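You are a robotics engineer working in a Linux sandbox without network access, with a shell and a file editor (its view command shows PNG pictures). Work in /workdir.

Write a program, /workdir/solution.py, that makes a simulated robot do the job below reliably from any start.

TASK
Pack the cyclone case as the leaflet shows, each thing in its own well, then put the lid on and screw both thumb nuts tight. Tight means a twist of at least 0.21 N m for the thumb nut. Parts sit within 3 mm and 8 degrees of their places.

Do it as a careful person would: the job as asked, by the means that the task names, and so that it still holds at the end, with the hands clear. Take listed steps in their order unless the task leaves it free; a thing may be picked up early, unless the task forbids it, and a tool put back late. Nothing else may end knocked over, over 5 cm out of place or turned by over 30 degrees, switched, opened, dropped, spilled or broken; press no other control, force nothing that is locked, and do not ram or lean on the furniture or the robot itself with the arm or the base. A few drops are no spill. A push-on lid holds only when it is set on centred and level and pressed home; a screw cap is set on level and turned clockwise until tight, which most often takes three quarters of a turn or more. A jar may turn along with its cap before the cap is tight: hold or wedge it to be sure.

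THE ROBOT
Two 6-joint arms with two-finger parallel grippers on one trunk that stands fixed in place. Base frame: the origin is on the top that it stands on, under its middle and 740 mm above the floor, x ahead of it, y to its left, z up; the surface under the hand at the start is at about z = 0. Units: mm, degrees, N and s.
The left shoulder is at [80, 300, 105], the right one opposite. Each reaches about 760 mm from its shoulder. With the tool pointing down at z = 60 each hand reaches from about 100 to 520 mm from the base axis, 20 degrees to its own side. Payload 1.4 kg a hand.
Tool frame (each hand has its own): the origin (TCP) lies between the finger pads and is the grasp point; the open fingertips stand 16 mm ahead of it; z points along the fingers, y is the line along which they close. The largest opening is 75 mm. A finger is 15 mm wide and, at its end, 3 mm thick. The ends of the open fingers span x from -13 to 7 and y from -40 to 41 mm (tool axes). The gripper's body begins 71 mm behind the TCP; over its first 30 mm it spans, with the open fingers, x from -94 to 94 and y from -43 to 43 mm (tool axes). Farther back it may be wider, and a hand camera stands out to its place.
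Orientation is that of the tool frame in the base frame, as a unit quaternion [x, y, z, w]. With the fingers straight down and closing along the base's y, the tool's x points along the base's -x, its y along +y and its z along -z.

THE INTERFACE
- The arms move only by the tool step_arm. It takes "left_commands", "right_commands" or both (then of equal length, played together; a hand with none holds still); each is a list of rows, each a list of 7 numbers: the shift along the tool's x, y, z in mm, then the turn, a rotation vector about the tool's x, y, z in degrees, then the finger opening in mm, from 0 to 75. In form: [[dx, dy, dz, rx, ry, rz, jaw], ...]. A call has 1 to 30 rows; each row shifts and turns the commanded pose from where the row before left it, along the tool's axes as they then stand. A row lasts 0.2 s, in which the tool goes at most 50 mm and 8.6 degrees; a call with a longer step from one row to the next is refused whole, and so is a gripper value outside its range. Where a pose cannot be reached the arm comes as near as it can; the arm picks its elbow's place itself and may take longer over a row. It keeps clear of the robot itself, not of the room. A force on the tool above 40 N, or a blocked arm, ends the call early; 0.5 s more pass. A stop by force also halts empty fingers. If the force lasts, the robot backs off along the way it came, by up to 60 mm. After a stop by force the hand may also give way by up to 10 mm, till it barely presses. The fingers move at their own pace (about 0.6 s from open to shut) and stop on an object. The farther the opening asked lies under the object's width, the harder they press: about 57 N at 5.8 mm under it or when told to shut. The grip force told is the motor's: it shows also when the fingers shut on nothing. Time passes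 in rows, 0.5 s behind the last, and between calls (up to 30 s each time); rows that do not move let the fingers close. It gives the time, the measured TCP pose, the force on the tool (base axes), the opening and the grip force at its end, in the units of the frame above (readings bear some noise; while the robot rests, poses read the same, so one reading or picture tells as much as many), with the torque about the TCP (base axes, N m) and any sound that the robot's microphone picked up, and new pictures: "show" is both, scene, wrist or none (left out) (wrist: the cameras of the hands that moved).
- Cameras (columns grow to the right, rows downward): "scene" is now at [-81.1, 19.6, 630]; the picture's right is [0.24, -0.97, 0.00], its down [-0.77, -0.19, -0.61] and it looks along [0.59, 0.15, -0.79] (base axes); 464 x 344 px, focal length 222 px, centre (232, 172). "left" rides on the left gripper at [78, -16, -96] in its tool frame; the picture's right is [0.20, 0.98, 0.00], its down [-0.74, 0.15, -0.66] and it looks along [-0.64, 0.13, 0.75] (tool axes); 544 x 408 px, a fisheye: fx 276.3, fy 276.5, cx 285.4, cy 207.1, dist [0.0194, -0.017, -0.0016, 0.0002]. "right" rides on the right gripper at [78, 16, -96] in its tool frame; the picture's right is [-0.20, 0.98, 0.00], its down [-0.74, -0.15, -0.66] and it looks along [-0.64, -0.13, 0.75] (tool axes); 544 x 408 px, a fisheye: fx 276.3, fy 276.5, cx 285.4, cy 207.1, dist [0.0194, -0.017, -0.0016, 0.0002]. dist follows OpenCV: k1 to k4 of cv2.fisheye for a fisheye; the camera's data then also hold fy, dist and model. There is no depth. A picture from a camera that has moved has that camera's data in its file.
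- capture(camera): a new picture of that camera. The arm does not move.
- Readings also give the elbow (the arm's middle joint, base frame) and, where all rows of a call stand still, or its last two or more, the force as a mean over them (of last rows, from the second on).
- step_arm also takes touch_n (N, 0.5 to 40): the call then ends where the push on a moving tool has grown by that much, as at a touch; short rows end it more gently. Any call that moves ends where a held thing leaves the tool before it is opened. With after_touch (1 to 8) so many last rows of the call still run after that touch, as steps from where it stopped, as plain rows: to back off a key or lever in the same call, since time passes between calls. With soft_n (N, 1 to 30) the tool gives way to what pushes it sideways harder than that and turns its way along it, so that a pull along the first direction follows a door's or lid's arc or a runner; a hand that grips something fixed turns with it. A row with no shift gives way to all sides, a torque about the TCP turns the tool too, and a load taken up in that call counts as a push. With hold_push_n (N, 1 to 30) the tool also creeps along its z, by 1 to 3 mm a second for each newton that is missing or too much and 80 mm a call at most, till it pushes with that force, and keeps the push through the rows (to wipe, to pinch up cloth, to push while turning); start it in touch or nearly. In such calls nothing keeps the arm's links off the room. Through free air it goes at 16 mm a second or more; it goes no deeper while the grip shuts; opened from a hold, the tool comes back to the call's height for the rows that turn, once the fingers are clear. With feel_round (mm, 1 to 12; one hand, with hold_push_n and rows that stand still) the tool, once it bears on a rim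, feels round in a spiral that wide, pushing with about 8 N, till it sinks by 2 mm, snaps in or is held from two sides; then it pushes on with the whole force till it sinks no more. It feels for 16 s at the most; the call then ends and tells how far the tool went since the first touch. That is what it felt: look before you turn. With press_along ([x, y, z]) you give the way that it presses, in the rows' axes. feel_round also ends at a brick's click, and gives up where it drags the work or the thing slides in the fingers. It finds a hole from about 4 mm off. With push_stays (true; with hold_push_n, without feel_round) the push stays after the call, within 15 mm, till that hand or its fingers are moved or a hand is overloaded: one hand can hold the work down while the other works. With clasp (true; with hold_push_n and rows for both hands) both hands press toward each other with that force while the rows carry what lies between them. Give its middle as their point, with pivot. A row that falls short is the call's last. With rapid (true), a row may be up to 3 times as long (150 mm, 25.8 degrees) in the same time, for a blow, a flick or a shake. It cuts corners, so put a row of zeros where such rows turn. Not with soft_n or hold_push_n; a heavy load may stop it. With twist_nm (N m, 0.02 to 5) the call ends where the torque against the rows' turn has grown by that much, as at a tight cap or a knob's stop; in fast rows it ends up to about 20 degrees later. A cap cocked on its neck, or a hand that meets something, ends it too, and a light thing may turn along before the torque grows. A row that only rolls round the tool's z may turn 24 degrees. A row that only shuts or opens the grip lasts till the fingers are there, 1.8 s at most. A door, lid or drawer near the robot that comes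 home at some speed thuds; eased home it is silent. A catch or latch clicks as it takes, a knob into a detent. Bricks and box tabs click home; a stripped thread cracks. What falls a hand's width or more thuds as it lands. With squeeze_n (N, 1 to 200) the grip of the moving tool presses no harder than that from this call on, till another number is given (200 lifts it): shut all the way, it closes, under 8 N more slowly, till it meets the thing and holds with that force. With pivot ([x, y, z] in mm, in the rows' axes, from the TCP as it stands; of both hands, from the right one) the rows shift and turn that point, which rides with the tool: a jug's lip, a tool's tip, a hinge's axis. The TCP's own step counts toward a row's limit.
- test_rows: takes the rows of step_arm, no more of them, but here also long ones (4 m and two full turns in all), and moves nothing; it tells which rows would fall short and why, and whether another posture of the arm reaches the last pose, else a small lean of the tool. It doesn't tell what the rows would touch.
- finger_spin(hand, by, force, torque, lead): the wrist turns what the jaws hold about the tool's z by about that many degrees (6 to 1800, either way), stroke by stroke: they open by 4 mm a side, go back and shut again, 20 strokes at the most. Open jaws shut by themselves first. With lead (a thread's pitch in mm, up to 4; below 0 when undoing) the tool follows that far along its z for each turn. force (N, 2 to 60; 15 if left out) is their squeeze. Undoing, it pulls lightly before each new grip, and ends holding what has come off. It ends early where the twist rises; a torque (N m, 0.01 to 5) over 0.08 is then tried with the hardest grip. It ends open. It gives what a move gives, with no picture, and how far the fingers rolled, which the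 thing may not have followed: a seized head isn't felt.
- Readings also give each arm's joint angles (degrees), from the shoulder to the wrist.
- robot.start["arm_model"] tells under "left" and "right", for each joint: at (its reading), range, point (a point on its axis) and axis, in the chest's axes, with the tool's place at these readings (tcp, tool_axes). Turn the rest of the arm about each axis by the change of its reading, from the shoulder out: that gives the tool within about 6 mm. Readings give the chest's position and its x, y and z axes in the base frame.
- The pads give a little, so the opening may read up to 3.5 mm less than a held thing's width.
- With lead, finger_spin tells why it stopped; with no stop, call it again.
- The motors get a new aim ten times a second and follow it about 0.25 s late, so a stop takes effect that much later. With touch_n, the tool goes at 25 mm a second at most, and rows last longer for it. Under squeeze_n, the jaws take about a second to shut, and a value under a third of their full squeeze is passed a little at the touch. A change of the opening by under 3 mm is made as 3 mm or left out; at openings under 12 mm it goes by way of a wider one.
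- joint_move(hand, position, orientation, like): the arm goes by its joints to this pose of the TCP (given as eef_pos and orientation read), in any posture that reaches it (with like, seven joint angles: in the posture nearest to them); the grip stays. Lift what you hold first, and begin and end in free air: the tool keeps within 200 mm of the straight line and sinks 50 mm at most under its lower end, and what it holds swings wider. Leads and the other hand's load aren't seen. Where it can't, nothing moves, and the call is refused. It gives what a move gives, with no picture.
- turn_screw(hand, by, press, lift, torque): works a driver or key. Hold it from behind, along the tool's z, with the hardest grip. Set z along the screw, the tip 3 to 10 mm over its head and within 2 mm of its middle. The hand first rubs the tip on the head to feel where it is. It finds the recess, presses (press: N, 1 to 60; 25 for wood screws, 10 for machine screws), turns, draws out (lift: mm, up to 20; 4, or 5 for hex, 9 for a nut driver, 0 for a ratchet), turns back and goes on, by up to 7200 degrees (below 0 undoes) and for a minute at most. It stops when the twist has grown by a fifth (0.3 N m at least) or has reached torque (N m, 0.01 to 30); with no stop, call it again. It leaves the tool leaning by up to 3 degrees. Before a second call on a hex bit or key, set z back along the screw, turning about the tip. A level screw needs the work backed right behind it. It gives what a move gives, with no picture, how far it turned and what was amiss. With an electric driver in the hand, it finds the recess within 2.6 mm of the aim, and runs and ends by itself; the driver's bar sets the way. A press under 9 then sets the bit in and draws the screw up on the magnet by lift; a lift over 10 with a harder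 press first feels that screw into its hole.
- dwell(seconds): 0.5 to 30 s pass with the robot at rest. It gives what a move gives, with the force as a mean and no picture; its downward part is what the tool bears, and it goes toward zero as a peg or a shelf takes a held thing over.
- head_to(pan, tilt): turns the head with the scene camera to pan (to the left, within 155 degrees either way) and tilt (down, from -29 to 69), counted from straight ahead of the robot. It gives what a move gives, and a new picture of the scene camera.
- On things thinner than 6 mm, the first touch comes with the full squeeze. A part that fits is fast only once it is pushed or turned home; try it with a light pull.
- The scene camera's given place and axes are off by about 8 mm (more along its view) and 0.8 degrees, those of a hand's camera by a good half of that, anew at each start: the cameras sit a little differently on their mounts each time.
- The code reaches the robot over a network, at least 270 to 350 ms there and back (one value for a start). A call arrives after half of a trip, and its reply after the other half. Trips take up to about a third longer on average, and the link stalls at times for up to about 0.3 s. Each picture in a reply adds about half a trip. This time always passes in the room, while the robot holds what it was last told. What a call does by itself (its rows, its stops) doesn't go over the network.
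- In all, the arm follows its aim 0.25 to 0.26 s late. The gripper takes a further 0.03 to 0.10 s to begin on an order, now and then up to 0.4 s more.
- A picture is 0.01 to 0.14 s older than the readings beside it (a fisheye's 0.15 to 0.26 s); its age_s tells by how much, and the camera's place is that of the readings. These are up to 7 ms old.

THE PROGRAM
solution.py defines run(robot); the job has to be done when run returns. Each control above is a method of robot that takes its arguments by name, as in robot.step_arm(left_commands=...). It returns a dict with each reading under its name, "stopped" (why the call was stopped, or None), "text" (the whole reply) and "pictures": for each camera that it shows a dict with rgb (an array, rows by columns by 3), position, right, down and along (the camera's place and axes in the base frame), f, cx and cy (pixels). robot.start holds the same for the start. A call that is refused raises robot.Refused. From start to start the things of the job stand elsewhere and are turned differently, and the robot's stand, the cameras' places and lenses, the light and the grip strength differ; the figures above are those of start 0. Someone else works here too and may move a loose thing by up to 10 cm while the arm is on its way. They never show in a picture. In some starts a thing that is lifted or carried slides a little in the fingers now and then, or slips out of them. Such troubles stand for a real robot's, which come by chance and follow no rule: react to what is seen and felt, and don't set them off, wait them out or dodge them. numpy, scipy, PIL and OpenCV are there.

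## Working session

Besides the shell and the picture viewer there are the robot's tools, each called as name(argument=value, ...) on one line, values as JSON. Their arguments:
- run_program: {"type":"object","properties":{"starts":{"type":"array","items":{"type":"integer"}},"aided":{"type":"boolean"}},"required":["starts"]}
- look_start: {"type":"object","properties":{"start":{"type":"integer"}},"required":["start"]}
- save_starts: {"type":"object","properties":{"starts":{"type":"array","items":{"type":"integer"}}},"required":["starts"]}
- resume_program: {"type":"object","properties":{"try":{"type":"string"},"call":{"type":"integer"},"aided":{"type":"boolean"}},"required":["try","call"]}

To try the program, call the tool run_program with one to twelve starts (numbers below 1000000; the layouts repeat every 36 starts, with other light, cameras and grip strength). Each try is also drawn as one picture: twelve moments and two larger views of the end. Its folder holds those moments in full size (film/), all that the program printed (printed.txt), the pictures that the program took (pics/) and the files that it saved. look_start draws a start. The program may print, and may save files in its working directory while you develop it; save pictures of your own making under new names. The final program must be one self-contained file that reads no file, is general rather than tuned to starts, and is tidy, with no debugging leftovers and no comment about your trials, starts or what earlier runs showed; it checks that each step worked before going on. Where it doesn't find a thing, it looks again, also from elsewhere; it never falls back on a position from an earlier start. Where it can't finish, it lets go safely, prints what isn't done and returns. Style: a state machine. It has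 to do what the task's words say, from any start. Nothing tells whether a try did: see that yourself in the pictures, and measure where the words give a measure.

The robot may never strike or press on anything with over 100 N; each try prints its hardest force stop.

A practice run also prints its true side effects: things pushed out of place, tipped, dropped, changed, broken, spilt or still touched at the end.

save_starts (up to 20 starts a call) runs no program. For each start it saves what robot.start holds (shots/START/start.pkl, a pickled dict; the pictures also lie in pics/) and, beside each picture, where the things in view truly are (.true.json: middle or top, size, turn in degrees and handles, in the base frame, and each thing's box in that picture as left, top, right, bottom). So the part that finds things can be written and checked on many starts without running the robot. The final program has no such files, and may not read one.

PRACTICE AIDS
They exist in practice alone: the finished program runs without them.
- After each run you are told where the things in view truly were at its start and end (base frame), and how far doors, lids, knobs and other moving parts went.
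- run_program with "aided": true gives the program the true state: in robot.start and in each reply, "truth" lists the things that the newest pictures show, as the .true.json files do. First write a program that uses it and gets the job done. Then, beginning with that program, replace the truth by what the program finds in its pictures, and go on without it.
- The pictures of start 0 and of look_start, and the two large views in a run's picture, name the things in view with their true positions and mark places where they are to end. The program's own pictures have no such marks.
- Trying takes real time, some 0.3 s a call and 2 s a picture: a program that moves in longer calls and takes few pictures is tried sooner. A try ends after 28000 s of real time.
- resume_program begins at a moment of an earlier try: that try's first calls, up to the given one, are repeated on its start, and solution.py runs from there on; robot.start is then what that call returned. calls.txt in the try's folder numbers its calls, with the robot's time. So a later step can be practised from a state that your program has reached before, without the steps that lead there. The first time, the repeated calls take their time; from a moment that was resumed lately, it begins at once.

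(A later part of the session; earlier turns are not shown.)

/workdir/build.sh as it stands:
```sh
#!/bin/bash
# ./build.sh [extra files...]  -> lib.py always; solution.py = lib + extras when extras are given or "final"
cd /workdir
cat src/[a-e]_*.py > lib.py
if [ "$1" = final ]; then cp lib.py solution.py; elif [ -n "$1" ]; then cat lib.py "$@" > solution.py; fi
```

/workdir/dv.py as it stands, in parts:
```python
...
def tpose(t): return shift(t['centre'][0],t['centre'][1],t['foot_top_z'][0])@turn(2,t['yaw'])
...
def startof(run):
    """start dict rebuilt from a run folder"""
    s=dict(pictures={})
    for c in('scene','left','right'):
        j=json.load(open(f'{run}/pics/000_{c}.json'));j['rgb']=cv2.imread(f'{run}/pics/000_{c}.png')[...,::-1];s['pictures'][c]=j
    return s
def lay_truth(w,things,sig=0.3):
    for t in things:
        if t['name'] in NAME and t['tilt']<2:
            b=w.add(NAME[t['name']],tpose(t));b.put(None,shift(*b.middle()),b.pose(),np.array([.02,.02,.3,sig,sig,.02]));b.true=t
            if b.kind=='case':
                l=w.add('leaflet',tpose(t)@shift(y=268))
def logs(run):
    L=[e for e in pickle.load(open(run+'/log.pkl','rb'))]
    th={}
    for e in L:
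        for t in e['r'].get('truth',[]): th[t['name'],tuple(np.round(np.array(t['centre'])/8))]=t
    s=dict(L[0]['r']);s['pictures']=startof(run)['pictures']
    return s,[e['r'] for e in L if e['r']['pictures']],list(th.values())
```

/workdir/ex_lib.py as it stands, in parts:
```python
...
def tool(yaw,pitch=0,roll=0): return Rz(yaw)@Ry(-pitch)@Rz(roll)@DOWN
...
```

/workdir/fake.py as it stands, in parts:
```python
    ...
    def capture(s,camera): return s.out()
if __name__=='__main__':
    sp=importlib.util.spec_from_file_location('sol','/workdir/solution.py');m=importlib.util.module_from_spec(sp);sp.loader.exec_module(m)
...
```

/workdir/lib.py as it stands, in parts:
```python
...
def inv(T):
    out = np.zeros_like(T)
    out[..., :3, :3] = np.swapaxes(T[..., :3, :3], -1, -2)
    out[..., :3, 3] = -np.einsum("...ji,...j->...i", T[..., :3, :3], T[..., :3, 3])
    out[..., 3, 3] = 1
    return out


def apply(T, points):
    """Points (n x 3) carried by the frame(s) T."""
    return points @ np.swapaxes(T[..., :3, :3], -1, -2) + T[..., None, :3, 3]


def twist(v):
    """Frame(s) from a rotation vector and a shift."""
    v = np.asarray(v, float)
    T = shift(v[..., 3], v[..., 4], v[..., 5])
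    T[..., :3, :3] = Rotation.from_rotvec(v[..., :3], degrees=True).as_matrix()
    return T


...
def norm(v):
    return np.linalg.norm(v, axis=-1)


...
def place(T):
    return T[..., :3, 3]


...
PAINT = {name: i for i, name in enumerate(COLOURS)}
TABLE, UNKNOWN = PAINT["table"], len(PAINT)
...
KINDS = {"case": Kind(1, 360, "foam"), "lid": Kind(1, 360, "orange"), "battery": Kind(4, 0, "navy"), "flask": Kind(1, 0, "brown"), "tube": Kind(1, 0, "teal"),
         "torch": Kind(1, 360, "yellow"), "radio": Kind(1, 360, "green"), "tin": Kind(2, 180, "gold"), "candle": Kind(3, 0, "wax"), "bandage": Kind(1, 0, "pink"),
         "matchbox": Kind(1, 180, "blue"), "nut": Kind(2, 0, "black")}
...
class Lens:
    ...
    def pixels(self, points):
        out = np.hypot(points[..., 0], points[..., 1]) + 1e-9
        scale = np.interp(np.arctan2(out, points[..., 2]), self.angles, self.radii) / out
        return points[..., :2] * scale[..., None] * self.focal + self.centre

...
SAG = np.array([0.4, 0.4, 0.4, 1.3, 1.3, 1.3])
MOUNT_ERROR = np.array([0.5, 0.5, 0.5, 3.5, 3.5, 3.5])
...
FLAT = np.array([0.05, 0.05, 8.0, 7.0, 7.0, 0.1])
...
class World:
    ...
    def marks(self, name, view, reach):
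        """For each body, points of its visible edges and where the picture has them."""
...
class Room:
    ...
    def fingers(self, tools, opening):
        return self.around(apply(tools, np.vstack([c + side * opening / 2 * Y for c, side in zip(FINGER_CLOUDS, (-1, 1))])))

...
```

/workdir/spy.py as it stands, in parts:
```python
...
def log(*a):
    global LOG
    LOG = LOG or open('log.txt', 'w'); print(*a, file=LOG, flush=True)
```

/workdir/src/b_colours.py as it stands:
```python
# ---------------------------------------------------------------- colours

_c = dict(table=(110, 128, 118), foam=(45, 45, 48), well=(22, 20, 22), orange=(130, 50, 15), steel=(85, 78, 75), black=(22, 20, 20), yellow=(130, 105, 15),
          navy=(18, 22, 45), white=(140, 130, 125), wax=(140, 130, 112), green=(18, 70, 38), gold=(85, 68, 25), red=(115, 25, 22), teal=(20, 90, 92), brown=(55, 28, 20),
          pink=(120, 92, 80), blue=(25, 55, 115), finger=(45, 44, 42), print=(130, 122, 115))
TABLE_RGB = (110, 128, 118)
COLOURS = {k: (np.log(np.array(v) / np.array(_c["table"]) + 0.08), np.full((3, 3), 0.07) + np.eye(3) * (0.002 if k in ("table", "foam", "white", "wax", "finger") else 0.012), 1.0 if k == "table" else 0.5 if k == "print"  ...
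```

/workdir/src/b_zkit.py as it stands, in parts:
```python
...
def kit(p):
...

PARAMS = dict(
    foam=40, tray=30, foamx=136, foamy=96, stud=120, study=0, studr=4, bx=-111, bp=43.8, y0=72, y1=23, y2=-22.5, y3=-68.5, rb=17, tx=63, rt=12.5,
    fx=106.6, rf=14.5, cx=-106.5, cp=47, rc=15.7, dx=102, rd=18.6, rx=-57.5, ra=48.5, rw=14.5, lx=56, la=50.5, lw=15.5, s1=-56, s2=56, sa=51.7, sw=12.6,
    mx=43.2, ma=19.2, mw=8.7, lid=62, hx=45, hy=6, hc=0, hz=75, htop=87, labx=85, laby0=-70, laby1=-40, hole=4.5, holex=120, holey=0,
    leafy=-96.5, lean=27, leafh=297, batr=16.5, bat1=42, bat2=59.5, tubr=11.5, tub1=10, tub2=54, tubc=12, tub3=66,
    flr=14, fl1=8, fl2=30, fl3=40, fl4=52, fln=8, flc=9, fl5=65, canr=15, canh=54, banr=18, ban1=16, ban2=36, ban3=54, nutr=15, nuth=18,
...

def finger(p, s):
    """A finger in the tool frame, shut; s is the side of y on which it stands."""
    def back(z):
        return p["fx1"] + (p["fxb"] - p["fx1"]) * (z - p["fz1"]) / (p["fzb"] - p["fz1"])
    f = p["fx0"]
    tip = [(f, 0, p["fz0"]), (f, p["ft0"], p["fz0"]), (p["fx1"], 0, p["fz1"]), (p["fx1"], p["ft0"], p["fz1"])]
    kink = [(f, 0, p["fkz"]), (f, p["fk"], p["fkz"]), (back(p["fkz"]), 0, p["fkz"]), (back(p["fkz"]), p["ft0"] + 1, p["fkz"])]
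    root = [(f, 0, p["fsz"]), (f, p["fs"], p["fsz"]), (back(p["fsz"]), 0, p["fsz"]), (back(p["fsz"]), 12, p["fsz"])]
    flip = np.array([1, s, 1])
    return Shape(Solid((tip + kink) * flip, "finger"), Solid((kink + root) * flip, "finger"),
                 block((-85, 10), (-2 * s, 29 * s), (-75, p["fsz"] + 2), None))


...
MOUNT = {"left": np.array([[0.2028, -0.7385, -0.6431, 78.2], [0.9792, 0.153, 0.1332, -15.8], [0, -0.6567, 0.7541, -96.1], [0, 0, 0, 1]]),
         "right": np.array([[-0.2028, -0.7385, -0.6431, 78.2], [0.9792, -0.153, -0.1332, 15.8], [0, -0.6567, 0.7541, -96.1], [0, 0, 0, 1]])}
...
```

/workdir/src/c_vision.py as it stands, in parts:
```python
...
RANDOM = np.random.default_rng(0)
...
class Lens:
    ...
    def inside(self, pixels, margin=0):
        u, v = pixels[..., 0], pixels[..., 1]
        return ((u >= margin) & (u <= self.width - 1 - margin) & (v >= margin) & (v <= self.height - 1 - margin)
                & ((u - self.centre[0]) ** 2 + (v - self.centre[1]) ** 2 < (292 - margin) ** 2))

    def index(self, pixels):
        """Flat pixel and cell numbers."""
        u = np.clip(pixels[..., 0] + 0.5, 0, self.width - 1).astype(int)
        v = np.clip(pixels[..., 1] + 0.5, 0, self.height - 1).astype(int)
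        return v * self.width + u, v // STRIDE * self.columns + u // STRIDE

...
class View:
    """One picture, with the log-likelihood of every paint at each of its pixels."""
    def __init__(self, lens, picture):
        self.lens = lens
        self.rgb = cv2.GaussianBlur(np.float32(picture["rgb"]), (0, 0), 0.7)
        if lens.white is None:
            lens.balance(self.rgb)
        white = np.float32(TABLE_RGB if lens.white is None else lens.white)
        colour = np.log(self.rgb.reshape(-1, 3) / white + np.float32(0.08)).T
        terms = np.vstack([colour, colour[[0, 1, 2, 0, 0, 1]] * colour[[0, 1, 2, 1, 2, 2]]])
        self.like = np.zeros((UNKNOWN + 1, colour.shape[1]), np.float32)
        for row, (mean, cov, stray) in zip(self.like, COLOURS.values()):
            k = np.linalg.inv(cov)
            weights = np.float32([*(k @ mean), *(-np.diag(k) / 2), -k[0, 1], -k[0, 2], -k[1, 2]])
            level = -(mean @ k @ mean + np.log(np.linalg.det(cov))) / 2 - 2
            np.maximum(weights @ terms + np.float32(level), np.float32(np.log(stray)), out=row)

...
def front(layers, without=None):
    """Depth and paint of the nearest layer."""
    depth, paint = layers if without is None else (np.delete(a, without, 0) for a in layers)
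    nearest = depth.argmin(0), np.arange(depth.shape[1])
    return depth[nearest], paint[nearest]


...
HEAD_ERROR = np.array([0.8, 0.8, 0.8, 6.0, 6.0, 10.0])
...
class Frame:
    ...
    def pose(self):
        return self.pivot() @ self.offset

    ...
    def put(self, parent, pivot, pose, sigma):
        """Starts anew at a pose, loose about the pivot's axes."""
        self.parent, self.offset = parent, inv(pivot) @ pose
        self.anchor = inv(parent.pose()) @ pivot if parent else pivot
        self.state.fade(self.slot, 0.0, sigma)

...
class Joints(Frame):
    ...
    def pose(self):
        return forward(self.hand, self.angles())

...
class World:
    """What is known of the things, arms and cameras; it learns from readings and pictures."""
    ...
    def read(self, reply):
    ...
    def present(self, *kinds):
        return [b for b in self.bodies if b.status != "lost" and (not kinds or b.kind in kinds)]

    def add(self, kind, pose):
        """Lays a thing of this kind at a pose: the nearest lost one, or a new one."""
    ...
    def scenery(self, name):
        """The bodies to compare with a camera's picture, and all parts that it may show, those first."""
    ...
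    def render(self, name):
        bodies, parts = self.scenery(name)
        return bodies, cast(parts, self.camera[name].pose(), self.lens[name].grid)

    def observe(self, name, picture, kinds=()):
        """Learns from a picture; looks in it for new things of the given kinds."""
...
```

run_program(starts=[4,6,11,15,20,30], aided=true)

```text
start 4: the program ran to its end; ended at 90 s after 37 calls; force stops 0; side effects: none; picture: runs/011_start4/film.png
truly, at the start (base frame, mm): cyclone case middle [350.0, 220.0, 51.0], turned -90.0 degrees; large battery middle [405.0, -10.0, 31.0], turned -180.0 degrees; large battery middle [372.0, -199.0, 31.0], turned 11.0 degrees; large battery middle [316.0, 46.0, 31.0], turned -87.0 degrees; large battery middle [290.0, -70.0, 31.0], turned 35.0 degrees; tablet tube middle [480.0, 456.0, 33.0], turned -16.0 degrees; antiseptic flask middle [415.0, 425.0, 33.0], turned 158.0 degrees; pocket radio middle [204.0, 10.0, 31.0], turned 13.0 degrees; pocket torch middle [197.0, 133.0, 15.0], turned 94.0 degrees; flat sardine tin middle [539.0, 528.0, 30.0], turned 74.0 degrees; flat sardine tin middle [365.0, 10.0, 30.0], turned -90.0 degrees; storm candle middle [201.0, 292.0, 29.0], turned -119.0 degrees; storm candle middle [286.0, 407.0, 29.0], turned -93.0 degrees; storm candle middle [197.0, 347.0, 29.0], turned -4.0 degrees; storm matchbox middle [314.0, -6.0, 27.0], turned 163.0 degrees; bandage roll middle [425.0, 50.0, 27.0], turned 90.0 degrees
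truly, at the end (base frame, mm): cyclone case middle [350.0, 220.0, 51.0], turned -90.0 degrees; large battery middle [405.0, -10.0, 31.0], turned -180.0 degrees; large battery middle [372.0, -199.0, 31.0], turned 11.0 degrees; large battery middle [316.0, 46.0, 31.0], turned -87.0 degrees; large battery middle [290.0, -70.0, 31.0], turned 35.0 degrees; tablet tube middle [480.0, 456.0, 33.0], turned -16.0 degrees; antiseptic flask middle [415.0, 425.0, 33.0], turned 158.0 degrees; pocket radio middle [204.0, 10.0, 31.0], turned 13.0 degrees; pocket torch middle [197.0, 133.0, 15.0], turned 94.0 degrees; flat sardine tin middle [539.0, 528.0, 30.0], turned 74.0 degrees; flat sardine tin middle [365.0, 10.0, 30.0], turned -90.0 degrees; storm candle middle [201.0, 292.0, 29.0], turned -119.0 degrees; storm candle middle [286.0, 407.0, 29.0], turned -93.0 degrees; storm candle middle [197.0, 347.0, 29.0], turned -4.0 degrees; storm matchbox middle [314.0, -6.0, 27.0], turned 163.0 degrees; bandage roll middle [425.0, 50.0, 27.0], turned 90.0 degrees

start 6: the program ran to its end; ended at 86 s after 36 calls; force stops 0; side effects: none; picture: runs/011_start6/film.png
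truly, at the start (base frame, mm): cyclone case middle [403.0, 120.0, 51.0], turned -135.0 degrees; large battery middle [145.0, -11.0, 31.0], turned 167.0 degrees; large battery middle [223.0, 153.0, 31.0], turned -103.0 degrees; large battery middle [443.0, -40.0, 31.0], turned -141.0 degrees; large battery middle [160.0, -143.0, 31.0], turned -135.0 degrees; tablet tube middle [735.0, 188.0, 33.0], turned 124.0 degrees; antiseptic flask middle [753.0, 248.0, 33.0], turned -52.0 degrees; pocket radio middle [143.0, 74.0, 31.0], turned -40.0 degrees; pocket torch middle [202.0, 81.0, 15.0], turned -45.0 degrees; flat sardine tin middle [604.0, 236.0, 30.0], turned -130.0 degrees; flat sardine tin middle [229.0, -64.0, 30.0], turned -116.0 degrees; storm candle middle [591.0, 112.0, 29.0], turned 35.0 degrees; storm candle middle [351.0, 284.0, 29.0], turned -66.0 degrees; storm candle middle [425.0, 342.0, 29.0], turned -128.0 degrees; storm matchbox middle [518.0, 35.0, 27.0], turned 16.0 degrees; bandage roll middle [336.0, -62.0, 27.0], turned 44.0 degrees
truly, at the end (base frame, mm): cyclone case middle [403.0, 120.0, 51.0], turned -135.0 degrees; large battery middle [145.0, -11.0, 31.0], turned 167.0 degrees; large battery middle [223.0, 153.0, 31.0], turned -103.0 degrees; large battery middle [443.0, -40.0, 31.0], turned -141.0 degrees; large battery middle [160.0, -143.0, 31.0], turned -135.0 degrees; tablet tube middle [735.0, 188.0, 33.0], turned 124.0 degrees; antiseptic flask middle [753.0, 248.0, 33.0], turned -52.0 degrees; pocket radio middle [143.0, 74.0, 31.0], turned -40.0 degrees; pocket torch middle [202.0, 81.0, 15.0], turned -45.0 degrees; flat sardine tin middle [604.0, 236.0, 30.0], turned -130.0 degrees; flat sardine tin middle [229.0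, -64.0, 30.0], turned -116.0 degrees; storm candle middle [591.0, 112.0, 29.0], turned 35.0 degrees; storm candle middle [351.0, 284.0, 29.0], turned -66.0 degrees; storm candle middle [425.0, 342.0, 29.0], turned -128.0 degrees; storm matchbox middle [518.0, 35.0, 27.0], turned 16.0 degrees; bandage roll middle [336.0, -62.0, 27.0], turned 44.0 degrees

start 11: the program ran to its end; ended at 70 s after 30 calls; force stops 0; side effects: none; picture: runs/011_start11/film.png
truly, at the start (base frame, mm): cyclone case middle [350.0, 20.0, 51.0], turned -90.0 degrees; large battery middle [286.0, -318.0, 31.0], turned 29.0 degrees; large battery middle [305.0, -190.0, 31.0], turned -90.0 degrees; large battery middle [438.0, -294.0, 31.0], turned 98.0 degrees; large battery middle [433.0, -361.0, 31.0], turned -152.0 degrees; tablet tube middle [491.0, 235.0, 33.0], turned -111.0 degrees; antiseptic flask middle [490.0, 122.0, 33.0], turned -170.0 degrees; pocket radio middle [217.0, -216.0, 31.0], turned -12.0 degrees; pocket torch middle [196.0, -97.0, 15.0], turned 116.0 degrees; flat sardine tin middle [494.0, 31.0, 30.0], turned 90.0 degrees; flat sardine tin middle [373.0, -210.0, 30.0], turned -90.0 degrees; storm candle middle [523.0, 285.0, 29.0], turned 11.0 degrees; storm candle middle [208.0, 87.0, 29.0], turned 107.0 degrees; storm candle middle [242.0, 227.0, 29.0], turned -167.0 degrees; storm matchbox middle [335.0, -190.0, 27.0], turned -90.0 degrees; bandage roll middle [425.0, -150.0, 27.0], turned 90.0 degrees
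truly, at the end (base frame, mm): cyclone case middle [350.0, 20.0, 51.0], turned -90.0 degrees; large battery middle [286.0, -318.0, 31.0], turned 29.0 degrees; large battery middle [305.0, -190.0, 31.0], turned -90.0 degrees; large battery middle [438.0, -294.0, 31.0], turned 98.0 degrees; large battery middle [433.0, -361.0, 31.0], turned -152.0 degrees; tablet tube middle [491.0, 235.0, 33.0], turned -111.0 degrees; antiseptic flask middle [490.0, 122.0, 33.0], turned -170.0 degrees; pocket radio middle [217.0, -216.0, 31.0], turned -12.0 degrees; pocket torch middle [196.0, -97.0, 15.0], turned 116.0 degrees; flat sardine tin middle [494.0, 31.0, 30.0], turned 90.0 degrees; flat sardine tin middle [373.0, -210.0, 30.0], turned -90.0 degrees; storm candle middle [523.0, 285.0, 29.0], turned 11.0 degrees; storm candle middle [208.0, 87.0, 29.0], turned 107.0 degrees; storm candle middle [242.0, 227.0, 29.0], turned -167.0 degrees; storm matchbox middle [335.0, -190.0, 27.0], turned -90.0 degrees; bandage roll middle [425.0, -150.0, 27.0], turned 90.0 degrees

start 15: the program ran to its end; ended at 87 s after 38 calls; force stops 0; side effects: none; picture: runs/011_start15/film.png
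truly, at the start (base frame, mm): cyclone case middle [403.0, 120.0, 51.0], turned -135.0 degrees; large battery middle [241.0, -131.0, 31.0], turned -58.0 degrees; large battery middle [223.0, 4.0, 31.0], turned -135.0 degrees; large battery middle [222.0, 155.0, 31.0], turned -62.0 degrees; large battery middle [233.0, -229.0, 31.0], turned -20.0 degrees; tablet tube middle [699.0, 215.0, 33.0], turned 11.0 degrees; antiseptic flask middle [533.0, 58.0, 33.0], turned 26.0 degrees; pocket radio middle [148.0, 9.0, 31.0], turned -57.0 degrees; pocket torch middle [191.0, 80.0, 15.0], turned -42.0 degrees; flat sardine tin middle [661.0, 276.0, 30.0], turned 31.0 degrees; flat sardine tin middle [265.0, -39.0, 30.0], turned -135.0 degrees; storm candle middle [439.0, 360.0, 29.0], turned -150.0 degrees; storm candle middle [507.0, 284.0, 29.0], turned 89.0 degrees; storm candle middle [588.0, 183.0, 29.0], turned -63.0 degrees; storm matchbox middle [244.0, -18.0, 27.0], turned -135.0 degrees; bandage roll middle [336.0, -53.0, 27.0], turned 45.0 degrees
truly, at the end (base frame, mm): cyclone case middle [403.0, 120.0, 51.0], turned -135.0 degrees; large battery middle [241.0, -131.0, 31.0], turned -58.0 degrees; large battery middle [223.0, 4.0, 31.0], turned -135.0 degrees; large battery middle [222.0, 155.0, 31.0], turned -62.0 degrees; large battery middle [233.0, -229.0, 31.0], turned -20.0 degrees; tablet tube middle [699.0, 215.0, 33.0], turned 11.0 degrees; antiseptic flask middle [533.0, 58.0, 33.0], turned 26.0 degrees; pocket radio middle [148.0, 9.0, 31.0], turned -57.0 degrees; pocket torch middle [191.0, 80.0, 15.0], turned -42.0 degrees; flat sardine tin middle [661.0, 276.0, 30.0], turned 31.0 degrees; flat sardine tin middle [265.0, -39.0, 30.0],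 turned -135.0 degrees; storm candle middle [439.0, 360.0, 29.0], turned -150.0 degrees; storm candle middle [507.0, 284.0, 29.0], turned 89.0 degrees; storm candle middle [588.0, 183.0, 29.0], turned -63.0 degrees; storm matchbox middle [244.0, -18.0, 27.0], turned -135.0 degrees; bandage roll middle [336.0, -53.0, 27.0], turned 45.0 degrees

start 20: the program ran to its end; ended at 84 s after 35 calls; force stops 0; side effects: none; picture: runs/011_start20/film.png
truly, at the start (base frame, mm): cyclone case middle [434.0, 95.0, 51.0], turned -136.0 degrees; large battery middle [235.0, -202.0, 31.0], turned 140.0 degrees; large battery middle [223.0, 4.0, 31.0], turned -135.0 degrees; large battery middle [265.0, 18.0, 31.0], turned -135.0 degrees; large battery middle [167.0, -79.0, 31.0], turned -123.0 degrees; tablet tube middle [653.0, 165.0, 33.0], turned 170.0 degrees; antiseptic flask middle [588.0, 204.0, 33.0], turned -147.0 degrees; pocket radio middle [142.0, 61.0, 31.0], turned -39.0 degrees; pocket torch middle [242.0, 139.0, 15.0], turned -115.0 degrees; flat sardine tin middle [734.0, 261.0, 30.0], turned 81.0 degrees; flat sardine tin middle [246.0, -80.0, 30.0], turned -130.0 degrees; storm candle middle [364.0, 273.0, 29.0], turned 179.0 degrees; storm candle middle [535.0, 259.0, 29.0], turned 129.0 degrees; storm candle middle [457.0, 320.0, 29.0], turned -129.0 degrees; storm matchbox middle [336.0, -61.0, 27.0], turned 51.0 degrees; bandage roll middle [362.0, -97.0, 27.0], turned 133.0 degrees
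truly, at the end (base frame, mm): cyclone case middle [434.0, 95.0, 51.0], turned -136.0 degrees; large battery middle [235.0, -202.0, 31.0], turned 140.0 degrees; large battery middle [223.0, 4.0, 31.0], turned -135.0 degrees; large battery middle [265.0, 18.0, 31.0], turned -135.0 degrees; large battery middle [167.0, -79.0, 31.0], turned -123.0 degrees; tablet tube middle [653.0, 165.0, 33.0], turned 170.0 degrees; antiseptic flask middle [588.0, 204.0, 33.0], turned -147.0 degrees; pocket radio middle [142.0, 61.0, 31.0], turned -39.0 degrees; pocket torch middle [242.0, 139.0, 15.0], turned -115.0 degrees; flat sardine tin middle [734.0, 261.0, 30.0], turned 81.0 degrees; flat sardine tin middle [246.0, -80.0, 30.0], turned -130.0 degrees; storm candle middle [364.0, 273.0, 29.0], turned 179.0 degrees; storm candle middle [535.0, 259.0, 29.0], turned 129.0 degrees; storm candle middle [457.0, 320.0, 29.0], turned -129.0 degrees; storm matchbox middle [336.0, -61.0, 27.0], turned 51.0 degrees; bandage roll middle [362.0, -97.0, 27.0], turned 133.0 degrees

start 30: the program ran to its end; ended at 76 s after 30 calls; force stops 0; side effects: none; picture: runs/011_start30/film.png
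truly, at the start (base frame, mm): cyclone case middle [350.0, 20.0, 51.0], turned -90.0 degrees; large battery middle [469.0, -360.0, 31.0], turned -140.0 degrees; large battery middle [486.0, -149.0, 31.0], turned 149.0 degrees; large battery middle [325.0, -150.0, 31.0], turned -90.0 degrees; large battery middle [348.0, -345.0, 31.0], turned -57.0 degrees; tablet tube middle [292.0, 225.0, 33.0], turned -152.0 degrees; antiseptic flask middle [206.0, 81.0, 33.0], turned -19.0 degrees; pocket radio middle [241.0, -241.0, 31.0], turned -11.0 degrees; pocket torch middle [223.0, -178.0, 15.0], turned -9.0 degrees; flat sardine tin middle [510.0, 262.0, 30.0], turned -93.0 degrees; flat sardine tin middle [377.0, -217.0, 30.0], turned -92.0 degrees; storm candle middle [497.0, 361.0, 29.0], turned 97.0 degrees; storm candle middle [450.0, 259.0, 29.0], turned 120.0 degrees; storm candle middle [212.0, 185.0, 29.0], turned -6.0 degrees; storm matchbox middle [199.0, -79.0, 27.0], turned -25.0 degrees; bandage roll middle [487.0, -82.0, 27.0], turned 87.0 degrees
truly, at the end (base frame, mm): cyclone case middle [350.0, 20.0, 51.0], turned -90.0 degrees; large battery middle [469.0, -360.0, 31.0], turned -140.0 degrees; large battery middle [486.0, -149.0, 31.0], turned 149.0 degrees; large battery middle [325.0, -150.0, 31.0], turned -90.0 degrees; large battery middle [348.0, -345.0, 31.0], turned -57.0 degrees; tablet tube middle [292.0, 225.0, 33.0], turned -152.0 degrees; antiseptic flask middle [206.0, 81.0, 33.0], turned -19.0 degrees; pocket radio middle [241.0, -241.0, 31.0], turned -11.0 degrees; pocket torch middle [223.0, -178.0, 15.0], turned -9.0 degrees; flat sardine tin middle [510.0, 262.0, 30.0], turned -93.0 degrees; flat sardine tin middle [377.0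, -217.0, 30.0], turned -92.0 degrees; storm candle middle [497.0, 361.0, 29.0], turned 97.0 degrees; storm candle middle [450.0, 259.0, 29.0], turned 120.0 degrees; storm candle middle [212.0, 185.0, 29.0], turned -6.0 degrees; storm matchbox middle [199.0, -79.0, 27.0], turned -25.0 degrees; bandage roll middle [487.0, -82.0, 27.0], turned 87.0 degrees
```

```bash
cd /workdir; cat >> dv.py <<'E'
def calls(run):
    out=[];f=open(run+'/calls.pkl','rb')
    while True:
        try: out.append(pickle.load(f))
        except EOFError: return out
def data(run):
    """start, replies with pictures (rgb loaded), true things"""
    if os.path.exists(run+'/log.pkl'): return logs(run)
    C=calls(run);files=sorted(glob.glob(run+'/pics/*.png'));q={c:[f for f in files if f.endswith(c+'.png')] for c in('left','right','scene')}
    th={};R=[];last={}
    for n,k,r in C:
        for t in r.get('truth') or []: th[t['name'],tuple(np.round(np.array(t['centre'])/8))]=t
        for c,p in r['pictures'].items(): p['rgb']=cv2.imread(q[c].pop(0))[...,::-1]
        last={**last,**r}
        if r['pictures']: R.append(last)
    return R[0],R[1:],list(th.values())
RUNS=['runs/006_start9','runs/008_start111','runs/010_start0']+sorted(glob.glob('runs/011_*'))
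E
cat > train.py <<'E'
"""Track the logged pictures from true poses; store poses for colour and size fitting."""
from dv import *
World.review=lambda *a:None
out=[]
for run in RUNS:
    s,R,th=data(run)
    w=World(s);lay_truth(w,th)
    for c in s['pictures']: View(w.lens[c],s['pictures'][c])
    if '008' in run: R=R[3:]+R[:3]
    for rep in range(2):
      for i,r in enumerate(R):
        w.read(r)
        for c,p in r['pictures'].items():
            v=w.observe(c,p,[k for k in('lid','nut') if len(w.present(k))<KINDS[k].count] if c!='scene' else ())
            if rep: out.append(dict(run=run,name=c,pic=p,white=w.lens[c].white,cam=w.camera[c].pose(),reply={k:x for k,x in r.items() if k!='pictures'},x=w.state.x.copy(),
                bodies=[(b.kind,b.pose(),getattr(b,'true',None)) for b in w.present()],parts=[T for _,T in w.scenery(c)[1]]))
    print(run,[(b.kind,place(b.pose()).round(),b.evidence.round()) for b in w.present('lid','nut') if b.evidence],{c:l.white.round() for c,l in w.lens.items()})
pickle.dump(out,open('track.pkl','wb'))
E
cat > col.py <<'E'
from dv import *
D=pickle.load(open('track.pkl','rb'))
S={}
def rebuild(d):
    s=dict(d['reply']);s['pictures']={d['name']:d['pic']};w=World(s);w.lens[d['name']].white=d['white']
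    w.state.x[:len(w.state.x)]=d['x'][:len(w.state.x)]
    c=w.camera[d['name']]
    if d['name']=='scene': c.put(None,d['cam'],d['cam'],HEAD_ERROR)
    for k,T,t in d['bodies']: w.add(k,T).true=t
    return w
if __name__=='__main__':
  for d in D:
    if d['name']=='scene': continue
    w=rebuild(d);L=w.lens[d['name']];v=View(L,d['pic'])
    bodies,layers=w.render(d['name']);depth,paint=front(layers);own=layers[0].argmin(0)
    code=(own*32+paint).reshape(L.rows,L.columns).astype(np.uint16)
    ok=(cv2.morphologyEx(code,cv2.MORPH_GRADIENT,np.array([[0,1,0],[1,1,1],[0,1,0]],np.uint8))==0).ravel()&L.inside(L.cells,6)&(depth<600)
    col=np.log(v.rgb.reshape(-1,3)[L.index(L.cells)[0]]/L.white+.08)
    C=w.present('case')[0].pose();P=apply(inv(C)@d['cam'],L.grid*np.minimum(depth,1e4)[:,None])
    for o in np.unique(own):
        kind=getattr(bodies[o],'kind','finger') if o<len(bodies) else 'ground' if o==len(layers[0])-1 else None
        if kind is None: continue
        m=ok&(own==o)
        if kind=='ground': m&=(abs(P[:,0])<400)&(abs(P[:,1])<200)
        for p in np.unique(paint[m]):
            if p<UNKNOWN: S.setdefault((list(PAINT)[p],kind),[]).append(RANDOM.permutation(col[m&(paint==p)])[:80])
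  def fit(c):
    mu=np.median(c,0);cov=np.full((3,3),.05)+np.eye(3)*.01;e=.2
    for _ in range(30):
        x=c-mu;p=(1-e)*np.exp(-.5*np.sum(x@np.linalg.inv(cov)*x,1))/np.sqrt(np.linalg.det(cov)*(2*np.pi)**3);r=p/(p+e*.47)
        mu=r@c/r.sum();x=c-mu;cov=(x.T*r)@x/r.sum()+1e-4*np.eye(3);e=max(1-r.mean(),.02)
    return mu,cov,e
  B=np.array([[1,1,1],[1,-1,0],[0,-1,1.]]);B[0]/=3
  out={}
  for p in PAINT:
    ks=[k for k in S if k[0]==p]
    for k in ks:
        c=np.vstack(S[k]);mu,cov,e=fit(c);print('%-8s %-9s %5d'%(*k,len(c)),B@mu,np.sqrt(np.diag(B@cov@B.T)),'%.2f'%e)
    if ks: out[p]=fit(np.vstack([RANDOM.permutation(np.vstack(S[k]))[:1500] for k in ks]))
  pickle.dump(S,open('colours.pkl','wb'))
  with open('src/b_colours.py','w') as f:
    f.write('# ---------------------------------------------------------------- colours\n# A colour is log(rgb / rgb of the table + 0.08).  Each paint has a mean, the lower triangle of the\n# root of its covariance, and a share of stray pixels such as print and glints.\n\nTABLE_RGB = (110, 125, 115)\nCOLOURS = {\n')
    for p,(mu,cov,e) in out.items():
        cov=cov*1.3+np.eye(3)*.015**2+np.full((3,3),.1**2)
        l=np.linalg.cholesky(cov)[np.tril_indices(3)]
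        e={'table':1.0,'print':.6}.get(p,min(max(e,.03),.3))
        f.write('    "%s": ((%s), (%s), %.2f),\n'%(p,', '.join('%.2f'%x for x in mu),', '.join('%.3f'%x for x in l),e))
    f.write('}\n\n\n')
E
python - <<'E'
s=open('/workdir/src/c_vision.py').read()
s=s.replace('''        for row, (mean, cov, stray) in zip(self.like, COLOURS.values()):
            k = np.linalg.inv(cov)
''','''        for row, (mean, triangle, stray) in zip(self.like, COLOURS.values()):
            mean, root = np.array(mean), np.zeros((3, 3))
            root[np.tril_indices(3)] = triangle
            k = np.linalg.inv(root @ root.T)
''').replace("level = -(mean @ k @ mean + np.log(np.linalg.det(cov))) / 2 - 2","level = (np.log(np.linalg.det(k)) - mean @ k @ mean) / 2 - 2")
open('/workdir/src/c_vision.py','w').write(s)
s=open('/workdir/src/b_colours.py').read()
s+='COLOURS={k:(m,np.linalg.cholesky(c)[np.tril_indices(3)],e) for k,(m,c,e) in COLOURS.items()}\n'
open('/workdir/src/b_colours.py','w').write(s)
E
./build.sh; time python train.py; python col.py
```

```text
runs/006_start9 [('nut', array([ 324., -149.,    0.]), np.float64(1201.0)), ('nut', array([ 320., -331.,    0.]), np.float64(669.0))] {'scene': array([121., 138., 133.], dtype=float32), 'left': array([102., 115., 108.], dtype=float32), 'right': array([104., 118., 113.], dtype=float32)}
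runs/008_start111 [('nut', array([ 480., -309.,    0.]), np.float64(3107.0)), ('nut', array([ 311., -387.,    0.]), np.float64(2465.0)), ('nut', array([ 393., -268.,   -0.]), np.float64(2397.0)), ('nut', array([  81., -364.,   -0.]), np.float64(810.0))] {'scene': array([117., 130., 121.], dtype=float32), 'left': array([ 95., 104.,  95.], dtype=float32), 'right': array([102., 113., 106.], dtype=float32)}
runs/010_start0 [('nut', array([280.,   3.,  -0.]), np.float64(902.0)), ('nut', array([664., 287.,  -0.]), np.float64(762.0)), ('nut', array([269.,  39.,  -0.]), np.float64(659.0)), ('nut', array([ 75., 233.,   0.]), np.float64(478.0)), ('lid', array([570., 479.,  -0.]), np.float64(73597.0))] {'scene': array([ 97., 116., 111.], dtype=float32), 'right': array([89., 98., 90.], dtype=float32), 'left': array([115., 133., 126.], dtype=float32)}
runs/011_start11 [('nut', array([ 495., -132.,    0.]), np.float64(797.0)), ('nut', array([467.,  42.,  -0.]), np.float64(4368.0))] {'scene': array([111., 129., 129.], dtype=float32), 'right': array([ 94., 105.,  98.], dtype=float32), 'left': array([ 99., 107., 100.], dtype=float32)}
runs/011_start15 [('nut', array([278.,   9.,   0.]), np.float64(1043.0)), ('nut', array([637., 232.,  -0.]), np.float64(615.0)), ('nut', array([692., 262.,   0.]), np.float64(502.0)), ('nut', array([ 68., 236.,   0.]), np.float64(479.0))] {'scene': array([109., 115., 105.], dtype=float32), 'right': array([85., 91., 80.], dtype=float32), 'left': array([116., 123., 112.], dtype=float32)}
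runs/011_start20 [('nut', array([363., -71.,   0.]), np.float64(1126.0)), ('nut', array([ 56., 226.,  -0.]), np.float64(485.0)), ('lid', array([578., 506.,  -0.]), np.float64(120622.0))] {'scene': array([108., 122., 113.], dtype=float32), 'right': array([101., 118., 113.], dtype=float32), 'left': array([116., 133., 128.], dtype=float32)}
runs/011_start30 [('nut', array([ 326., -149.,   -0.]), np.float64(2279.0)), ('nut', array([ 434., -181.,    0.]), np.float64(2138.0))] {'scene': array([147., 169., 160.], dtype=float32), 'right': array([115., 130., 119.], dtype=float32), 'left': array([108., 114.,  98.], dtype=float32)}
runs/011_start4 [('nut', array([484., 166.,  -0.]), np.float64(1237.0)), ('nut', array([396.,  16.,   0.]), np.float64(1082.0)), ('nut', array([484.,   1.,   0.]), np.float64(699.0)), ('nut', array([387., -86.,   0.]), np.float64(500.0))] {'scene': array([147., 169., 155.], dtype=float32), 'right': array([120., 130., 112.], dtype=float32), 'left': array([125., 131., 114.], dtype=float32)}
runs/011_start6 [('nut', array([434., -29.,   0.]), np.float64(1007.0)), ('nut', array([ 55., 231.,  -0.]), np.float64(521.0))] {'scene': array([122., 144., 136.], dtype=float32), 'right': array([ 97., 111., 100.], dtype=float32), 'left': array([120., 133., 122.], dtype=float32)}
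table    ground    11200 [-0.22  0.03 -0.01] [0.3  0.05 0.03] 0.11
foam     case      10711 [-0.71  0.12  0.08] [0.15 0.03 0.02] 0.09
well     case      10059 [-1.77  0.31 -0.03] [0.34 0.29 0.14] 0.03
orange   case       6753 [-0.9   0.73 -0.47] [0.29 0.12 0.19] 0.02
orange   lid         903 [-0.59  0.88 -0.78] [0.14 0.05 0.14] 0.06
steel    case       2147 [-0.67  0.17  0.03] [0.37 0.05 0.05] 0.02
steel    battery   11029 [-0.35  0.21  0.  ] [0.24 0.04 0.04] 0.02
steel    radio       160 [-0.34  0.2  -0.04] [0.29 0.05 0.06] 0.29
steel    torch       180 [-0.46  0.05 -0.04] [0.16 0.03 0.03] 0.02
black    torch      4734 [-1.25  0.15  0.03] [0.22 0.07 0.05] 0.05
black    nut        5770 [-1.03  0.1  -0.01] [0.43 0.07 0.05] 0.04
black    flask         5 [-1.63 -0.19 -0.43] [0.1  0.11 0.1 ] 0.02
black    lid         248 [-1.24  0.22  0.04] [0.12 0.11 0.05] 0.04
yellow   battery    3644 [-0.47  0.33 -1.27] [0.24 0.03 0.14] 0.06
yellow   torch      5033 [-0.41  0.38 -1.27] [0.22 0.04 0.15] 0.06
navy     battery    8926 [-1.38  0.01  0.26] [0.36 0.1  0.13] 0.02
white    flask      1578 [0.12 0.15 0.01] [0.3  0.05 0.03] 0.03
white    bandage     586 [-0.15  0.16  0.02] [0.29 0.03 0.03] 0.02
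white    tube       1186 [0.02 0.15 0.  ] [0.25 0.08 0.03] 0.12
white    lid         388 [ 0.16  0.18 -0.03] [0.28 0.02 0.02] 0.02
wax      candle    10320 [ 0.08  0.19 -0.06] [0.3  0.04 0.03] 0.02
wax      radio        30 [-0.03  0.14 -0.1 ] [0.13 0.02 0.02] 0.02
green    radio      6953 [-0.75 -0.45 -0.26] [0.24 0.12 0.05] 0.02
gold     tin       10420 [-0.53  0.31 -0.45] [0.25 0.08 0.06] 0.04
red      tin        4821 [-0.61  0.69 -0.06] [0.38 0.36 0.07] 0.02
teal     tube       1174 [-0.48 -0.89  0.08] [0.17 0.11 0.02] 0.06
brown    flask      1234 [-0.97  0.53 -0.22] [0.25 0.12 0.13] 0.07
brown    matchbox    730 [-1.32  0.47 -0.17] [0.29 0.07 0.07] 0.02
pink     bandage    4449 [-0.1   0.33 -0.06] [0.18 0.03 0.02] 0.03
blue     matchbox   4848 [-0.5  -0.33  0.53] [0.16 0.06 0.04] 0.30
finger   finger    22400 [-0.88  0.14  0.02] [0.23 0.05 0.04] 0.05
print    leaflet    8985 [0.24 0.16 0.01] [0.26 0.03 0.03] 0.43
real	1m56.125s
user	1m55.132s
sys	0m0.767s
```

```bash
cd /workdir; cat > fitp.py <<'E'
from dv import *
import col,sys
D=[d for d in col.D if d['name']!='scene']
P=dict(PARAMS)
if os.path.exists('params.pkl'): P.update({k:v for k,v in pickle.load(open('params.pkl','rb')).items() if k in P and k not in sys.argv[2:]})
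names=list(P)
def allshapes(p):
    S=kit(p);S['f0'],S['f1']=finger(p,-1),finger(p,1);return S
def verts(sh): return np.vstack([s.points for s in sh.solids])
Ws=[col.rebuild(d) for d in D]
idx={};sig=[];cur=[]
def var(key,s):
    if key not in idx: idx[key]=np.arange(len(sig),len(sig)+len(s));sig.extend(s);cur.extend([0.]*len(s))
    return idx[key]
ip=var('p',[4.]*len(names));ib=var('bias',[1.,1.])
ref={}
for d,w in zip(D,Ws):
    d['ic']=var(id(d),[2,2,2,8,8,8]);d['im']=var((d['run'],d['name']),list(MOUNT_ERROR))
    for k,b in enumerate(w.bodies):
        key=(d['run'],b.kind,tuple(b.true['centre']) if b.true else k)
        b.i=var(key,[.4,.35,.35] if b.true else [5,5,5]);b.base=ref.setdefault(key,tpose(b.true) if b.true else b.pose())
cur=np.array(cur);sig=np.array(sig)
for d,w in zip(D,Ws): cur[d['im']]=d['x'][w.camera[d['name']].slot]
for it,reach in enumerate(eval(sys.argv[1])):
    p={k:P[k]+cur[i] for k,i in zip(names,ip)};S=allshapes(p)
    dV={k:np.zeros((len(names),len(verts(s)),3)) for k,s in S.items()}
    for j,k in enumerate(names):
        for kk,s in allshapes({**p,k:p[k]+.02}).items(): dV[kk][j]=(verts(s)-verts(S[kk]))/.02
    E={}
    for k,s in S.items():
        e=[];o=0
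        for so in s.solids:
            e.append(o+np.argmin(norm(so.ends[:,:,None]-so.points),-1));o+=len(so.points)
        E[k]=np.vstack(e)
    A=np.diag(1/sig**2);g=-cur/sig**2;st={}
    for d,w in zip(D,Ws):
        h=d['name'];L=w.lens[h];v=View(L,d['pic'])
        cam=d['cam']@twist(cur[d['ic']]);tool=cam@inv(MOUNT[h]@twist(cur[d['im']]))
        w.tool[h].put(None,tool,tool,SAG);w.camera[h].put(None,cam,cam,SAG)
        for b in w.bodies:
            T=b.base@twist([0,0,cur[b.i[0]],*cur[b.i[1:]],0]);b.put(None,T,T,FLAT);b.shape=S[b.kind]
        for f in w.fingers[h]: f.shape=S['f%d'%(f.side>0)]
        for b,local,n,found in w.marks(h,v,reach):
            k=getattr(b,'kind',None) or 'f%d'%(b.side>0)
            good=np.isfinite(found[:,0]);s=st.setdefault(k,[0,0,[]]);s[0]+=len(good);s[1]+=good.sum()
            if good.sum()<3: continue
            local,n,found=local[good],n[good],found[good]
            V=verts(S[k]);a,c=V[E[k][:,0]],V[E[k][:,1]]
            t=np.clip(np.sum((local[:,None]-a)*(c-a),-1)/np.sum((c-a)**2,-1),0,1)
            j=norm(a+t[...,None]*(c-a)-local[:,None]).argmin(1);t=t[np.arange(len(j)),j][:,None]
            dP=dV[k][:,E[k][j,0]]*(1-t)+dV[k][:,E[k][j,1]]*t
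            T=inv(cam)@b.pose();Q=apply(T,local)
            px=L.pixels(Q+np.vstack([np.zeros(3),.01*np.eye(3)])[:,None])
            br=lambda u:np.log(v.rgb.reshape(-1,3)[L.index(u)[0]].mean(-1)+5)
            con=br(found+2*n)-br(found-2*n);Bf=np.c_[np.clip(con,-1.5,1.5),np.zeros(len(n))]
            r=np.sum((found-px[0])*n,1)-Bf@cur[ib];G=np.sum((px[1:]-px[0])*n,2).T/.01;Gl=G@T[:3,:3]
            Jp=np.einsum('pnk,nk->np',dP,Gl);Jc=-np.c_[np.radians(np.cross(Q,G)),G]
            if k[0]=='f' and len(k)==2: I=np.r_[ip,ib,d['im']];J=np.c_[Jp,Bf,Jc]
            else: I=np.r_[ip,ib,d['ic'],b.i];J=np.c_[Jp,Bf,Jc,np.radians(np.cross(local,Gl))[:,2],Gl[:,:2]]
            W=1/(1+(r/(.25*reach))**2)/(.25*max(1,len(r)/60));s[2].append(r)
            A[np.ix_(I,I)]+=J.T*W@J;g[I]+=J.T@(W*r)
    cur+=np.linalg.solve(A,g)
    print(it,' '.join('%s %d%% %.2f'%(k,100*s[1]/s[0],1.48*np.median(abs(np.concatenate(s[2])))) for k,s in st.items() if s[2]),'bias',cur[ib],flush=True)
sd=np.sqrt(np.diag(np.linalg.inv(A)))
p={k:round(float(P[k]+cur[i]),2) for k,i in zip(names,ip)}
print(', '.join('%s=%.2f%s'%(k,p[k],'?' if sd[i]>.5 else '') for k,i in zip(names,ip)))
print('mounts',np.array([cur[i] for k,i in idx.items() if isinstance(k,tuple) and len(k)==2]))
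pickle.dump(p,open('params.pkl','wb'))
for d in D: d['cam']=d['cam']@twist(cur[d['ic']])
s=open('src/b_zkit.py').read();a=s.index('PARAMS = dict(');b=s.index('def finger')
open('src/b_zkit.py','w').write(s[:a]+'PARAMS = dict('+', '.join('%s=%.2f'%x for x in p.items())+')\n\n\n'+s[b:])
E
./build.sh; time python train.py | cut -c1-330 | sed 's/array//g;s/np.float64//g;s/{.*//'; time python fitp.py "(6,6,4,3,2)"
```

```text
runs/006_start9 [('nut', ([ 354., -136.,   -0.]), (1817.0)), ('nut', ([ 319., -330.,    0.]), (1024.0)), ('nut', ([ 445., -389.,    0.]), (603.0)), ('lid', ([263., 395.,  -0.]), (35895.0))] 
runs/008_start111 [('nut', ([ 479., -309.,    0.]), (3359.0)), ('nut', ([ 310., -388.,    0.]), (3171.0)), ('nut', ([ 252., -272.,   -0.]), (1832.0)), ('nut', ([  90., -370.,   -0.]), (1632.0))] 
runs/010_start0 [('nut', ([284.,  16.,  -0.]), (1117.0)), ('nut', ([300., 236.,   0.]), (997.0)), ('nut', ([ 79., 237.,   0.]), (969.0)), ('nut', ([ 85., 381.,   0.]), (547.0)), ('lid', ([570., 479.,  -0.]), (75933.0))] 
runs/011_start11 [('nut', ([ 495., -132.,    0.]), (1132.0)), ('nut', ([ 80., 211.,  -0.]), (801.0))] 
runs/011_start15 [('nut', ([276.,  13.,  -0.]), (968.0)), ('nut', ([ 80., 217.,  -0.]), (928.0)), ('nut', ([578.,  73.,   0.]), (844.0)), ('nut', ([682., 256.,  -0.]), (686.0))] 
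runs/011_start20 [('nut', ([364., -62.,   0.]), (1208.0)), ('nut', ([ 90., 241.,   0.]), (962.0)), ('nut', ([ 76., 211.,  -0.]), (672.0)), ('nut', ([ 92., 363.,   0.]), (693.0)), ('lid', ([579., 506.,  -0.]), (53282.0))] 
runs/011_start30 [('nut', ([526., 168.,   0.]), (1063.0)), ('nut', ([ 84., 240.,   0.]), (853.0))] 
runs/011_start4 [('nut', ([487., 164.,   0.]), (1436.0)), ('nut', ([ 78., 367.,   0.]), (1091.0)), ('nut', ([394.,  46.,  -0.]), (918.0)), ('nut', ([484.,  -0.,   0.]), (825.0))] 
runs/011_start6 [('nut', ([ 76., 217.,  -0.]), (974.0)), ('nut', ([ 87., 376.,   0.]), (448.0)), ('nut', ([48.,  0., -0.]), (324.0))] 
0 case 93% 1.88 leaflet 61% 0.47 battery 91% 0.75 flask 90% 2.09 radio 92% 2.11 torch 83% 1.20 tin 87% 0.87 candle 91% 0.74 matchbox 87% 0.75 bandage 78% 1.12 nut 60% 1.07 f0 74% 0.70 f1 75% 0.73 tube 79% 1.43 lid 89% 1.01 bias [-0.15  0.  ]
1 case 94% 0.33 leaflet 61% 0.38 battery 91% 0.34 flask 90% 0.51 radio 94% 0.65 torch 84% 0.35 tin 88% 0.53 candle 90% 0.41 matchbox 87% 0.35 bandage 79% 0.48 nut 62% 0.90 f0 76% 0.36 f1 78% 0.40 tube 88% 0.67 lid 91% 0.31 bias [-0.18  0.  ]
2 case 94% 0.31 leaflet 59% 0.35 battery 92% 0.31 flask 87% 0.34 radio 94% 0.55 torch 81% 0.32 tin 88% 0.52 candle 89% 0.37 matchbox 85% 0.32 bandage 78% 0.48 nut 56% 0.78 f0 77% 0.35 f1 76% 0.39 tube 87% 0.46 lid 90% 0.24 bias [-0.18  0.  ]
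3 case 93% 0.28 leaflet 58% 0.33 battery 91% 0.29 flask 84% 0.30 radio 94% 0.53 torch 79% 0.29 tin 87% 0.50 candle 87% 0.35 matchbox 84% 0.30 bandage 75% 0.41 nut 54% 0.77 f0 75% 0.33 f1 75% 0.38 tube 87% 0.38 lid 90% 0.22 bias [-0.19  0.  ]
4 case 93% 0.27 leaflet 57% 0.32 battery 91% 0.29 flask 84% 0.29 radio 92% 0.48 torch 78% 0.28 tin 86% 0.48 candle 86% 0.32 matchbox 83% 0.29 bandage 73% 0.36 nut 51% 0.68 f0 75% 0.31 f1 75% 0.36 tube 82% 0.34 lid 90% 0.21 bias [-0.19  0.  ]
foam=38.68, tray=30.84, foamx=135.46, foamy=95.33, stud=121.84, study=0.11, studr=4.57, bx=-112.06, bp=44.09, y0=71.10, y1=21.03, y2=-25.00, y3=-71.03, rb=17.23, tx=63.24, rt=12.76, fx=107.32, rf=14.76, cx=-107.13, cp=47.12, rc=15.71, dx=102.27, rd=18.71, rx=-57.99, ra=48.85, rw=14.75, lx=56.25, la=50.88, lw=15.79, s1=-55.98, s2=56.24, sa=51.84, sw=12.77, mx=43.21, ma=19.28, mw=8.77, lid=53.95, hx=44.46, hy=6.49, hc=0.25, hz=74.69?, htop=85.00, labx=84.72, laby0=-73.63, laby1=-39.30, hole=5.17, holex=121.92, holey=0.16, leafy=-97.09?, lean=28.20, leafh=300.08, batr=16.60, bat1=39.99, bat2=57.35, tubr=11.93, tub1=19.99, tub2=51.07, tubc=11.92, tub3=64.50, flr=13.85, fl1=12.85, fl2=34.64, fl3=41.82, fl4=49.44, fln=8.32, flc=8.43, fl5=63.38, canr=14.94, canh=55.35, banr=17.99, ban1=14.50, ban2=36.77, ban3=51.00, nutr=15.70, nuth=17.32, radx=47.14, rady=12.80, radz=60.83, radr=1.22, antx=38.19, antr=1.09, anty=5.54, dial0=6.12, dial1=42.77, dial2=35.73, dial3=52.60, to0=-49.69, to1=-36.15, to2=17.83, to3=26.54, to4=49.59, tor0=14.56, tor1=12.40, tor2=14.51, tinx=50.55, tiny=12.04, tinz=58.53, tinr=11.01, tlx=42.97, tlz=22.46, matx=18.39, maty=7.95, matz=52.77, fx0=7.77?, fx1=-4.61?, fz0=13.83?, fz1=14.57?, ft0=2.80, fk=6.99, fkz=-11.53?, fs=24.42?, fsz=-53.41?, fxb=-66.07?, fzb=-68.60?, fti=4.00?
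mounts [[-0.23 -0.77  0.17  0.71 -4.99  0.55]
 [ 2.23 -1.07  0.46  1.73 -2.57  3.83]
 [-0.15 -0.2  -0.18 -0.49  0.27  1.17]
 [-0.23 -0.27  0.46  1.47 -4.07  0.52]
 [-0.18  0.79 -0.08 -4.12  3.16  6.46]
 [-0.32 -0.47 -0.42  3.15 -1.58 -5.23]
 [-0.09  0.54 -0.49 -1.04 -1.72 -7.12]
 [ 0.1  -0.24 -0.26 -0.63 -0.34  1.44]
 [-0.21  0.56 -0.18 -0.62  4.59  0.25]
 [-0.25 -0.95 -0.34  1.15 -0.4   3.85]
 [ 0.1   1.04 -0.16 -2.04  1.16 -4.04]
 [ 0.09 -0.77  0.42  5.3  -0.13 -2.17]
 [-0.01  0.23 -0.05  3.36  4.09  3.42]
 [-0.31 -0.63  0.02 -2.05  4.97 -7.19]
 [-1.61 -0.73 -0.1   2.48 -2.01  2.06]
 [ 0.01  0.04 -0.04 -2.82 -0.37  0.99]
 [ 0.08  0.42 -0.16 -4.83 -1.92  5.39]
 [ 0.38 -0.78  0.34  2.02 -0.29  5.7 ]]
real	1m37.230s
user	1m36.462s
sys	0m0.690s

real	0m55.858s
user	0m55.405s
sys	0m0.424s
```

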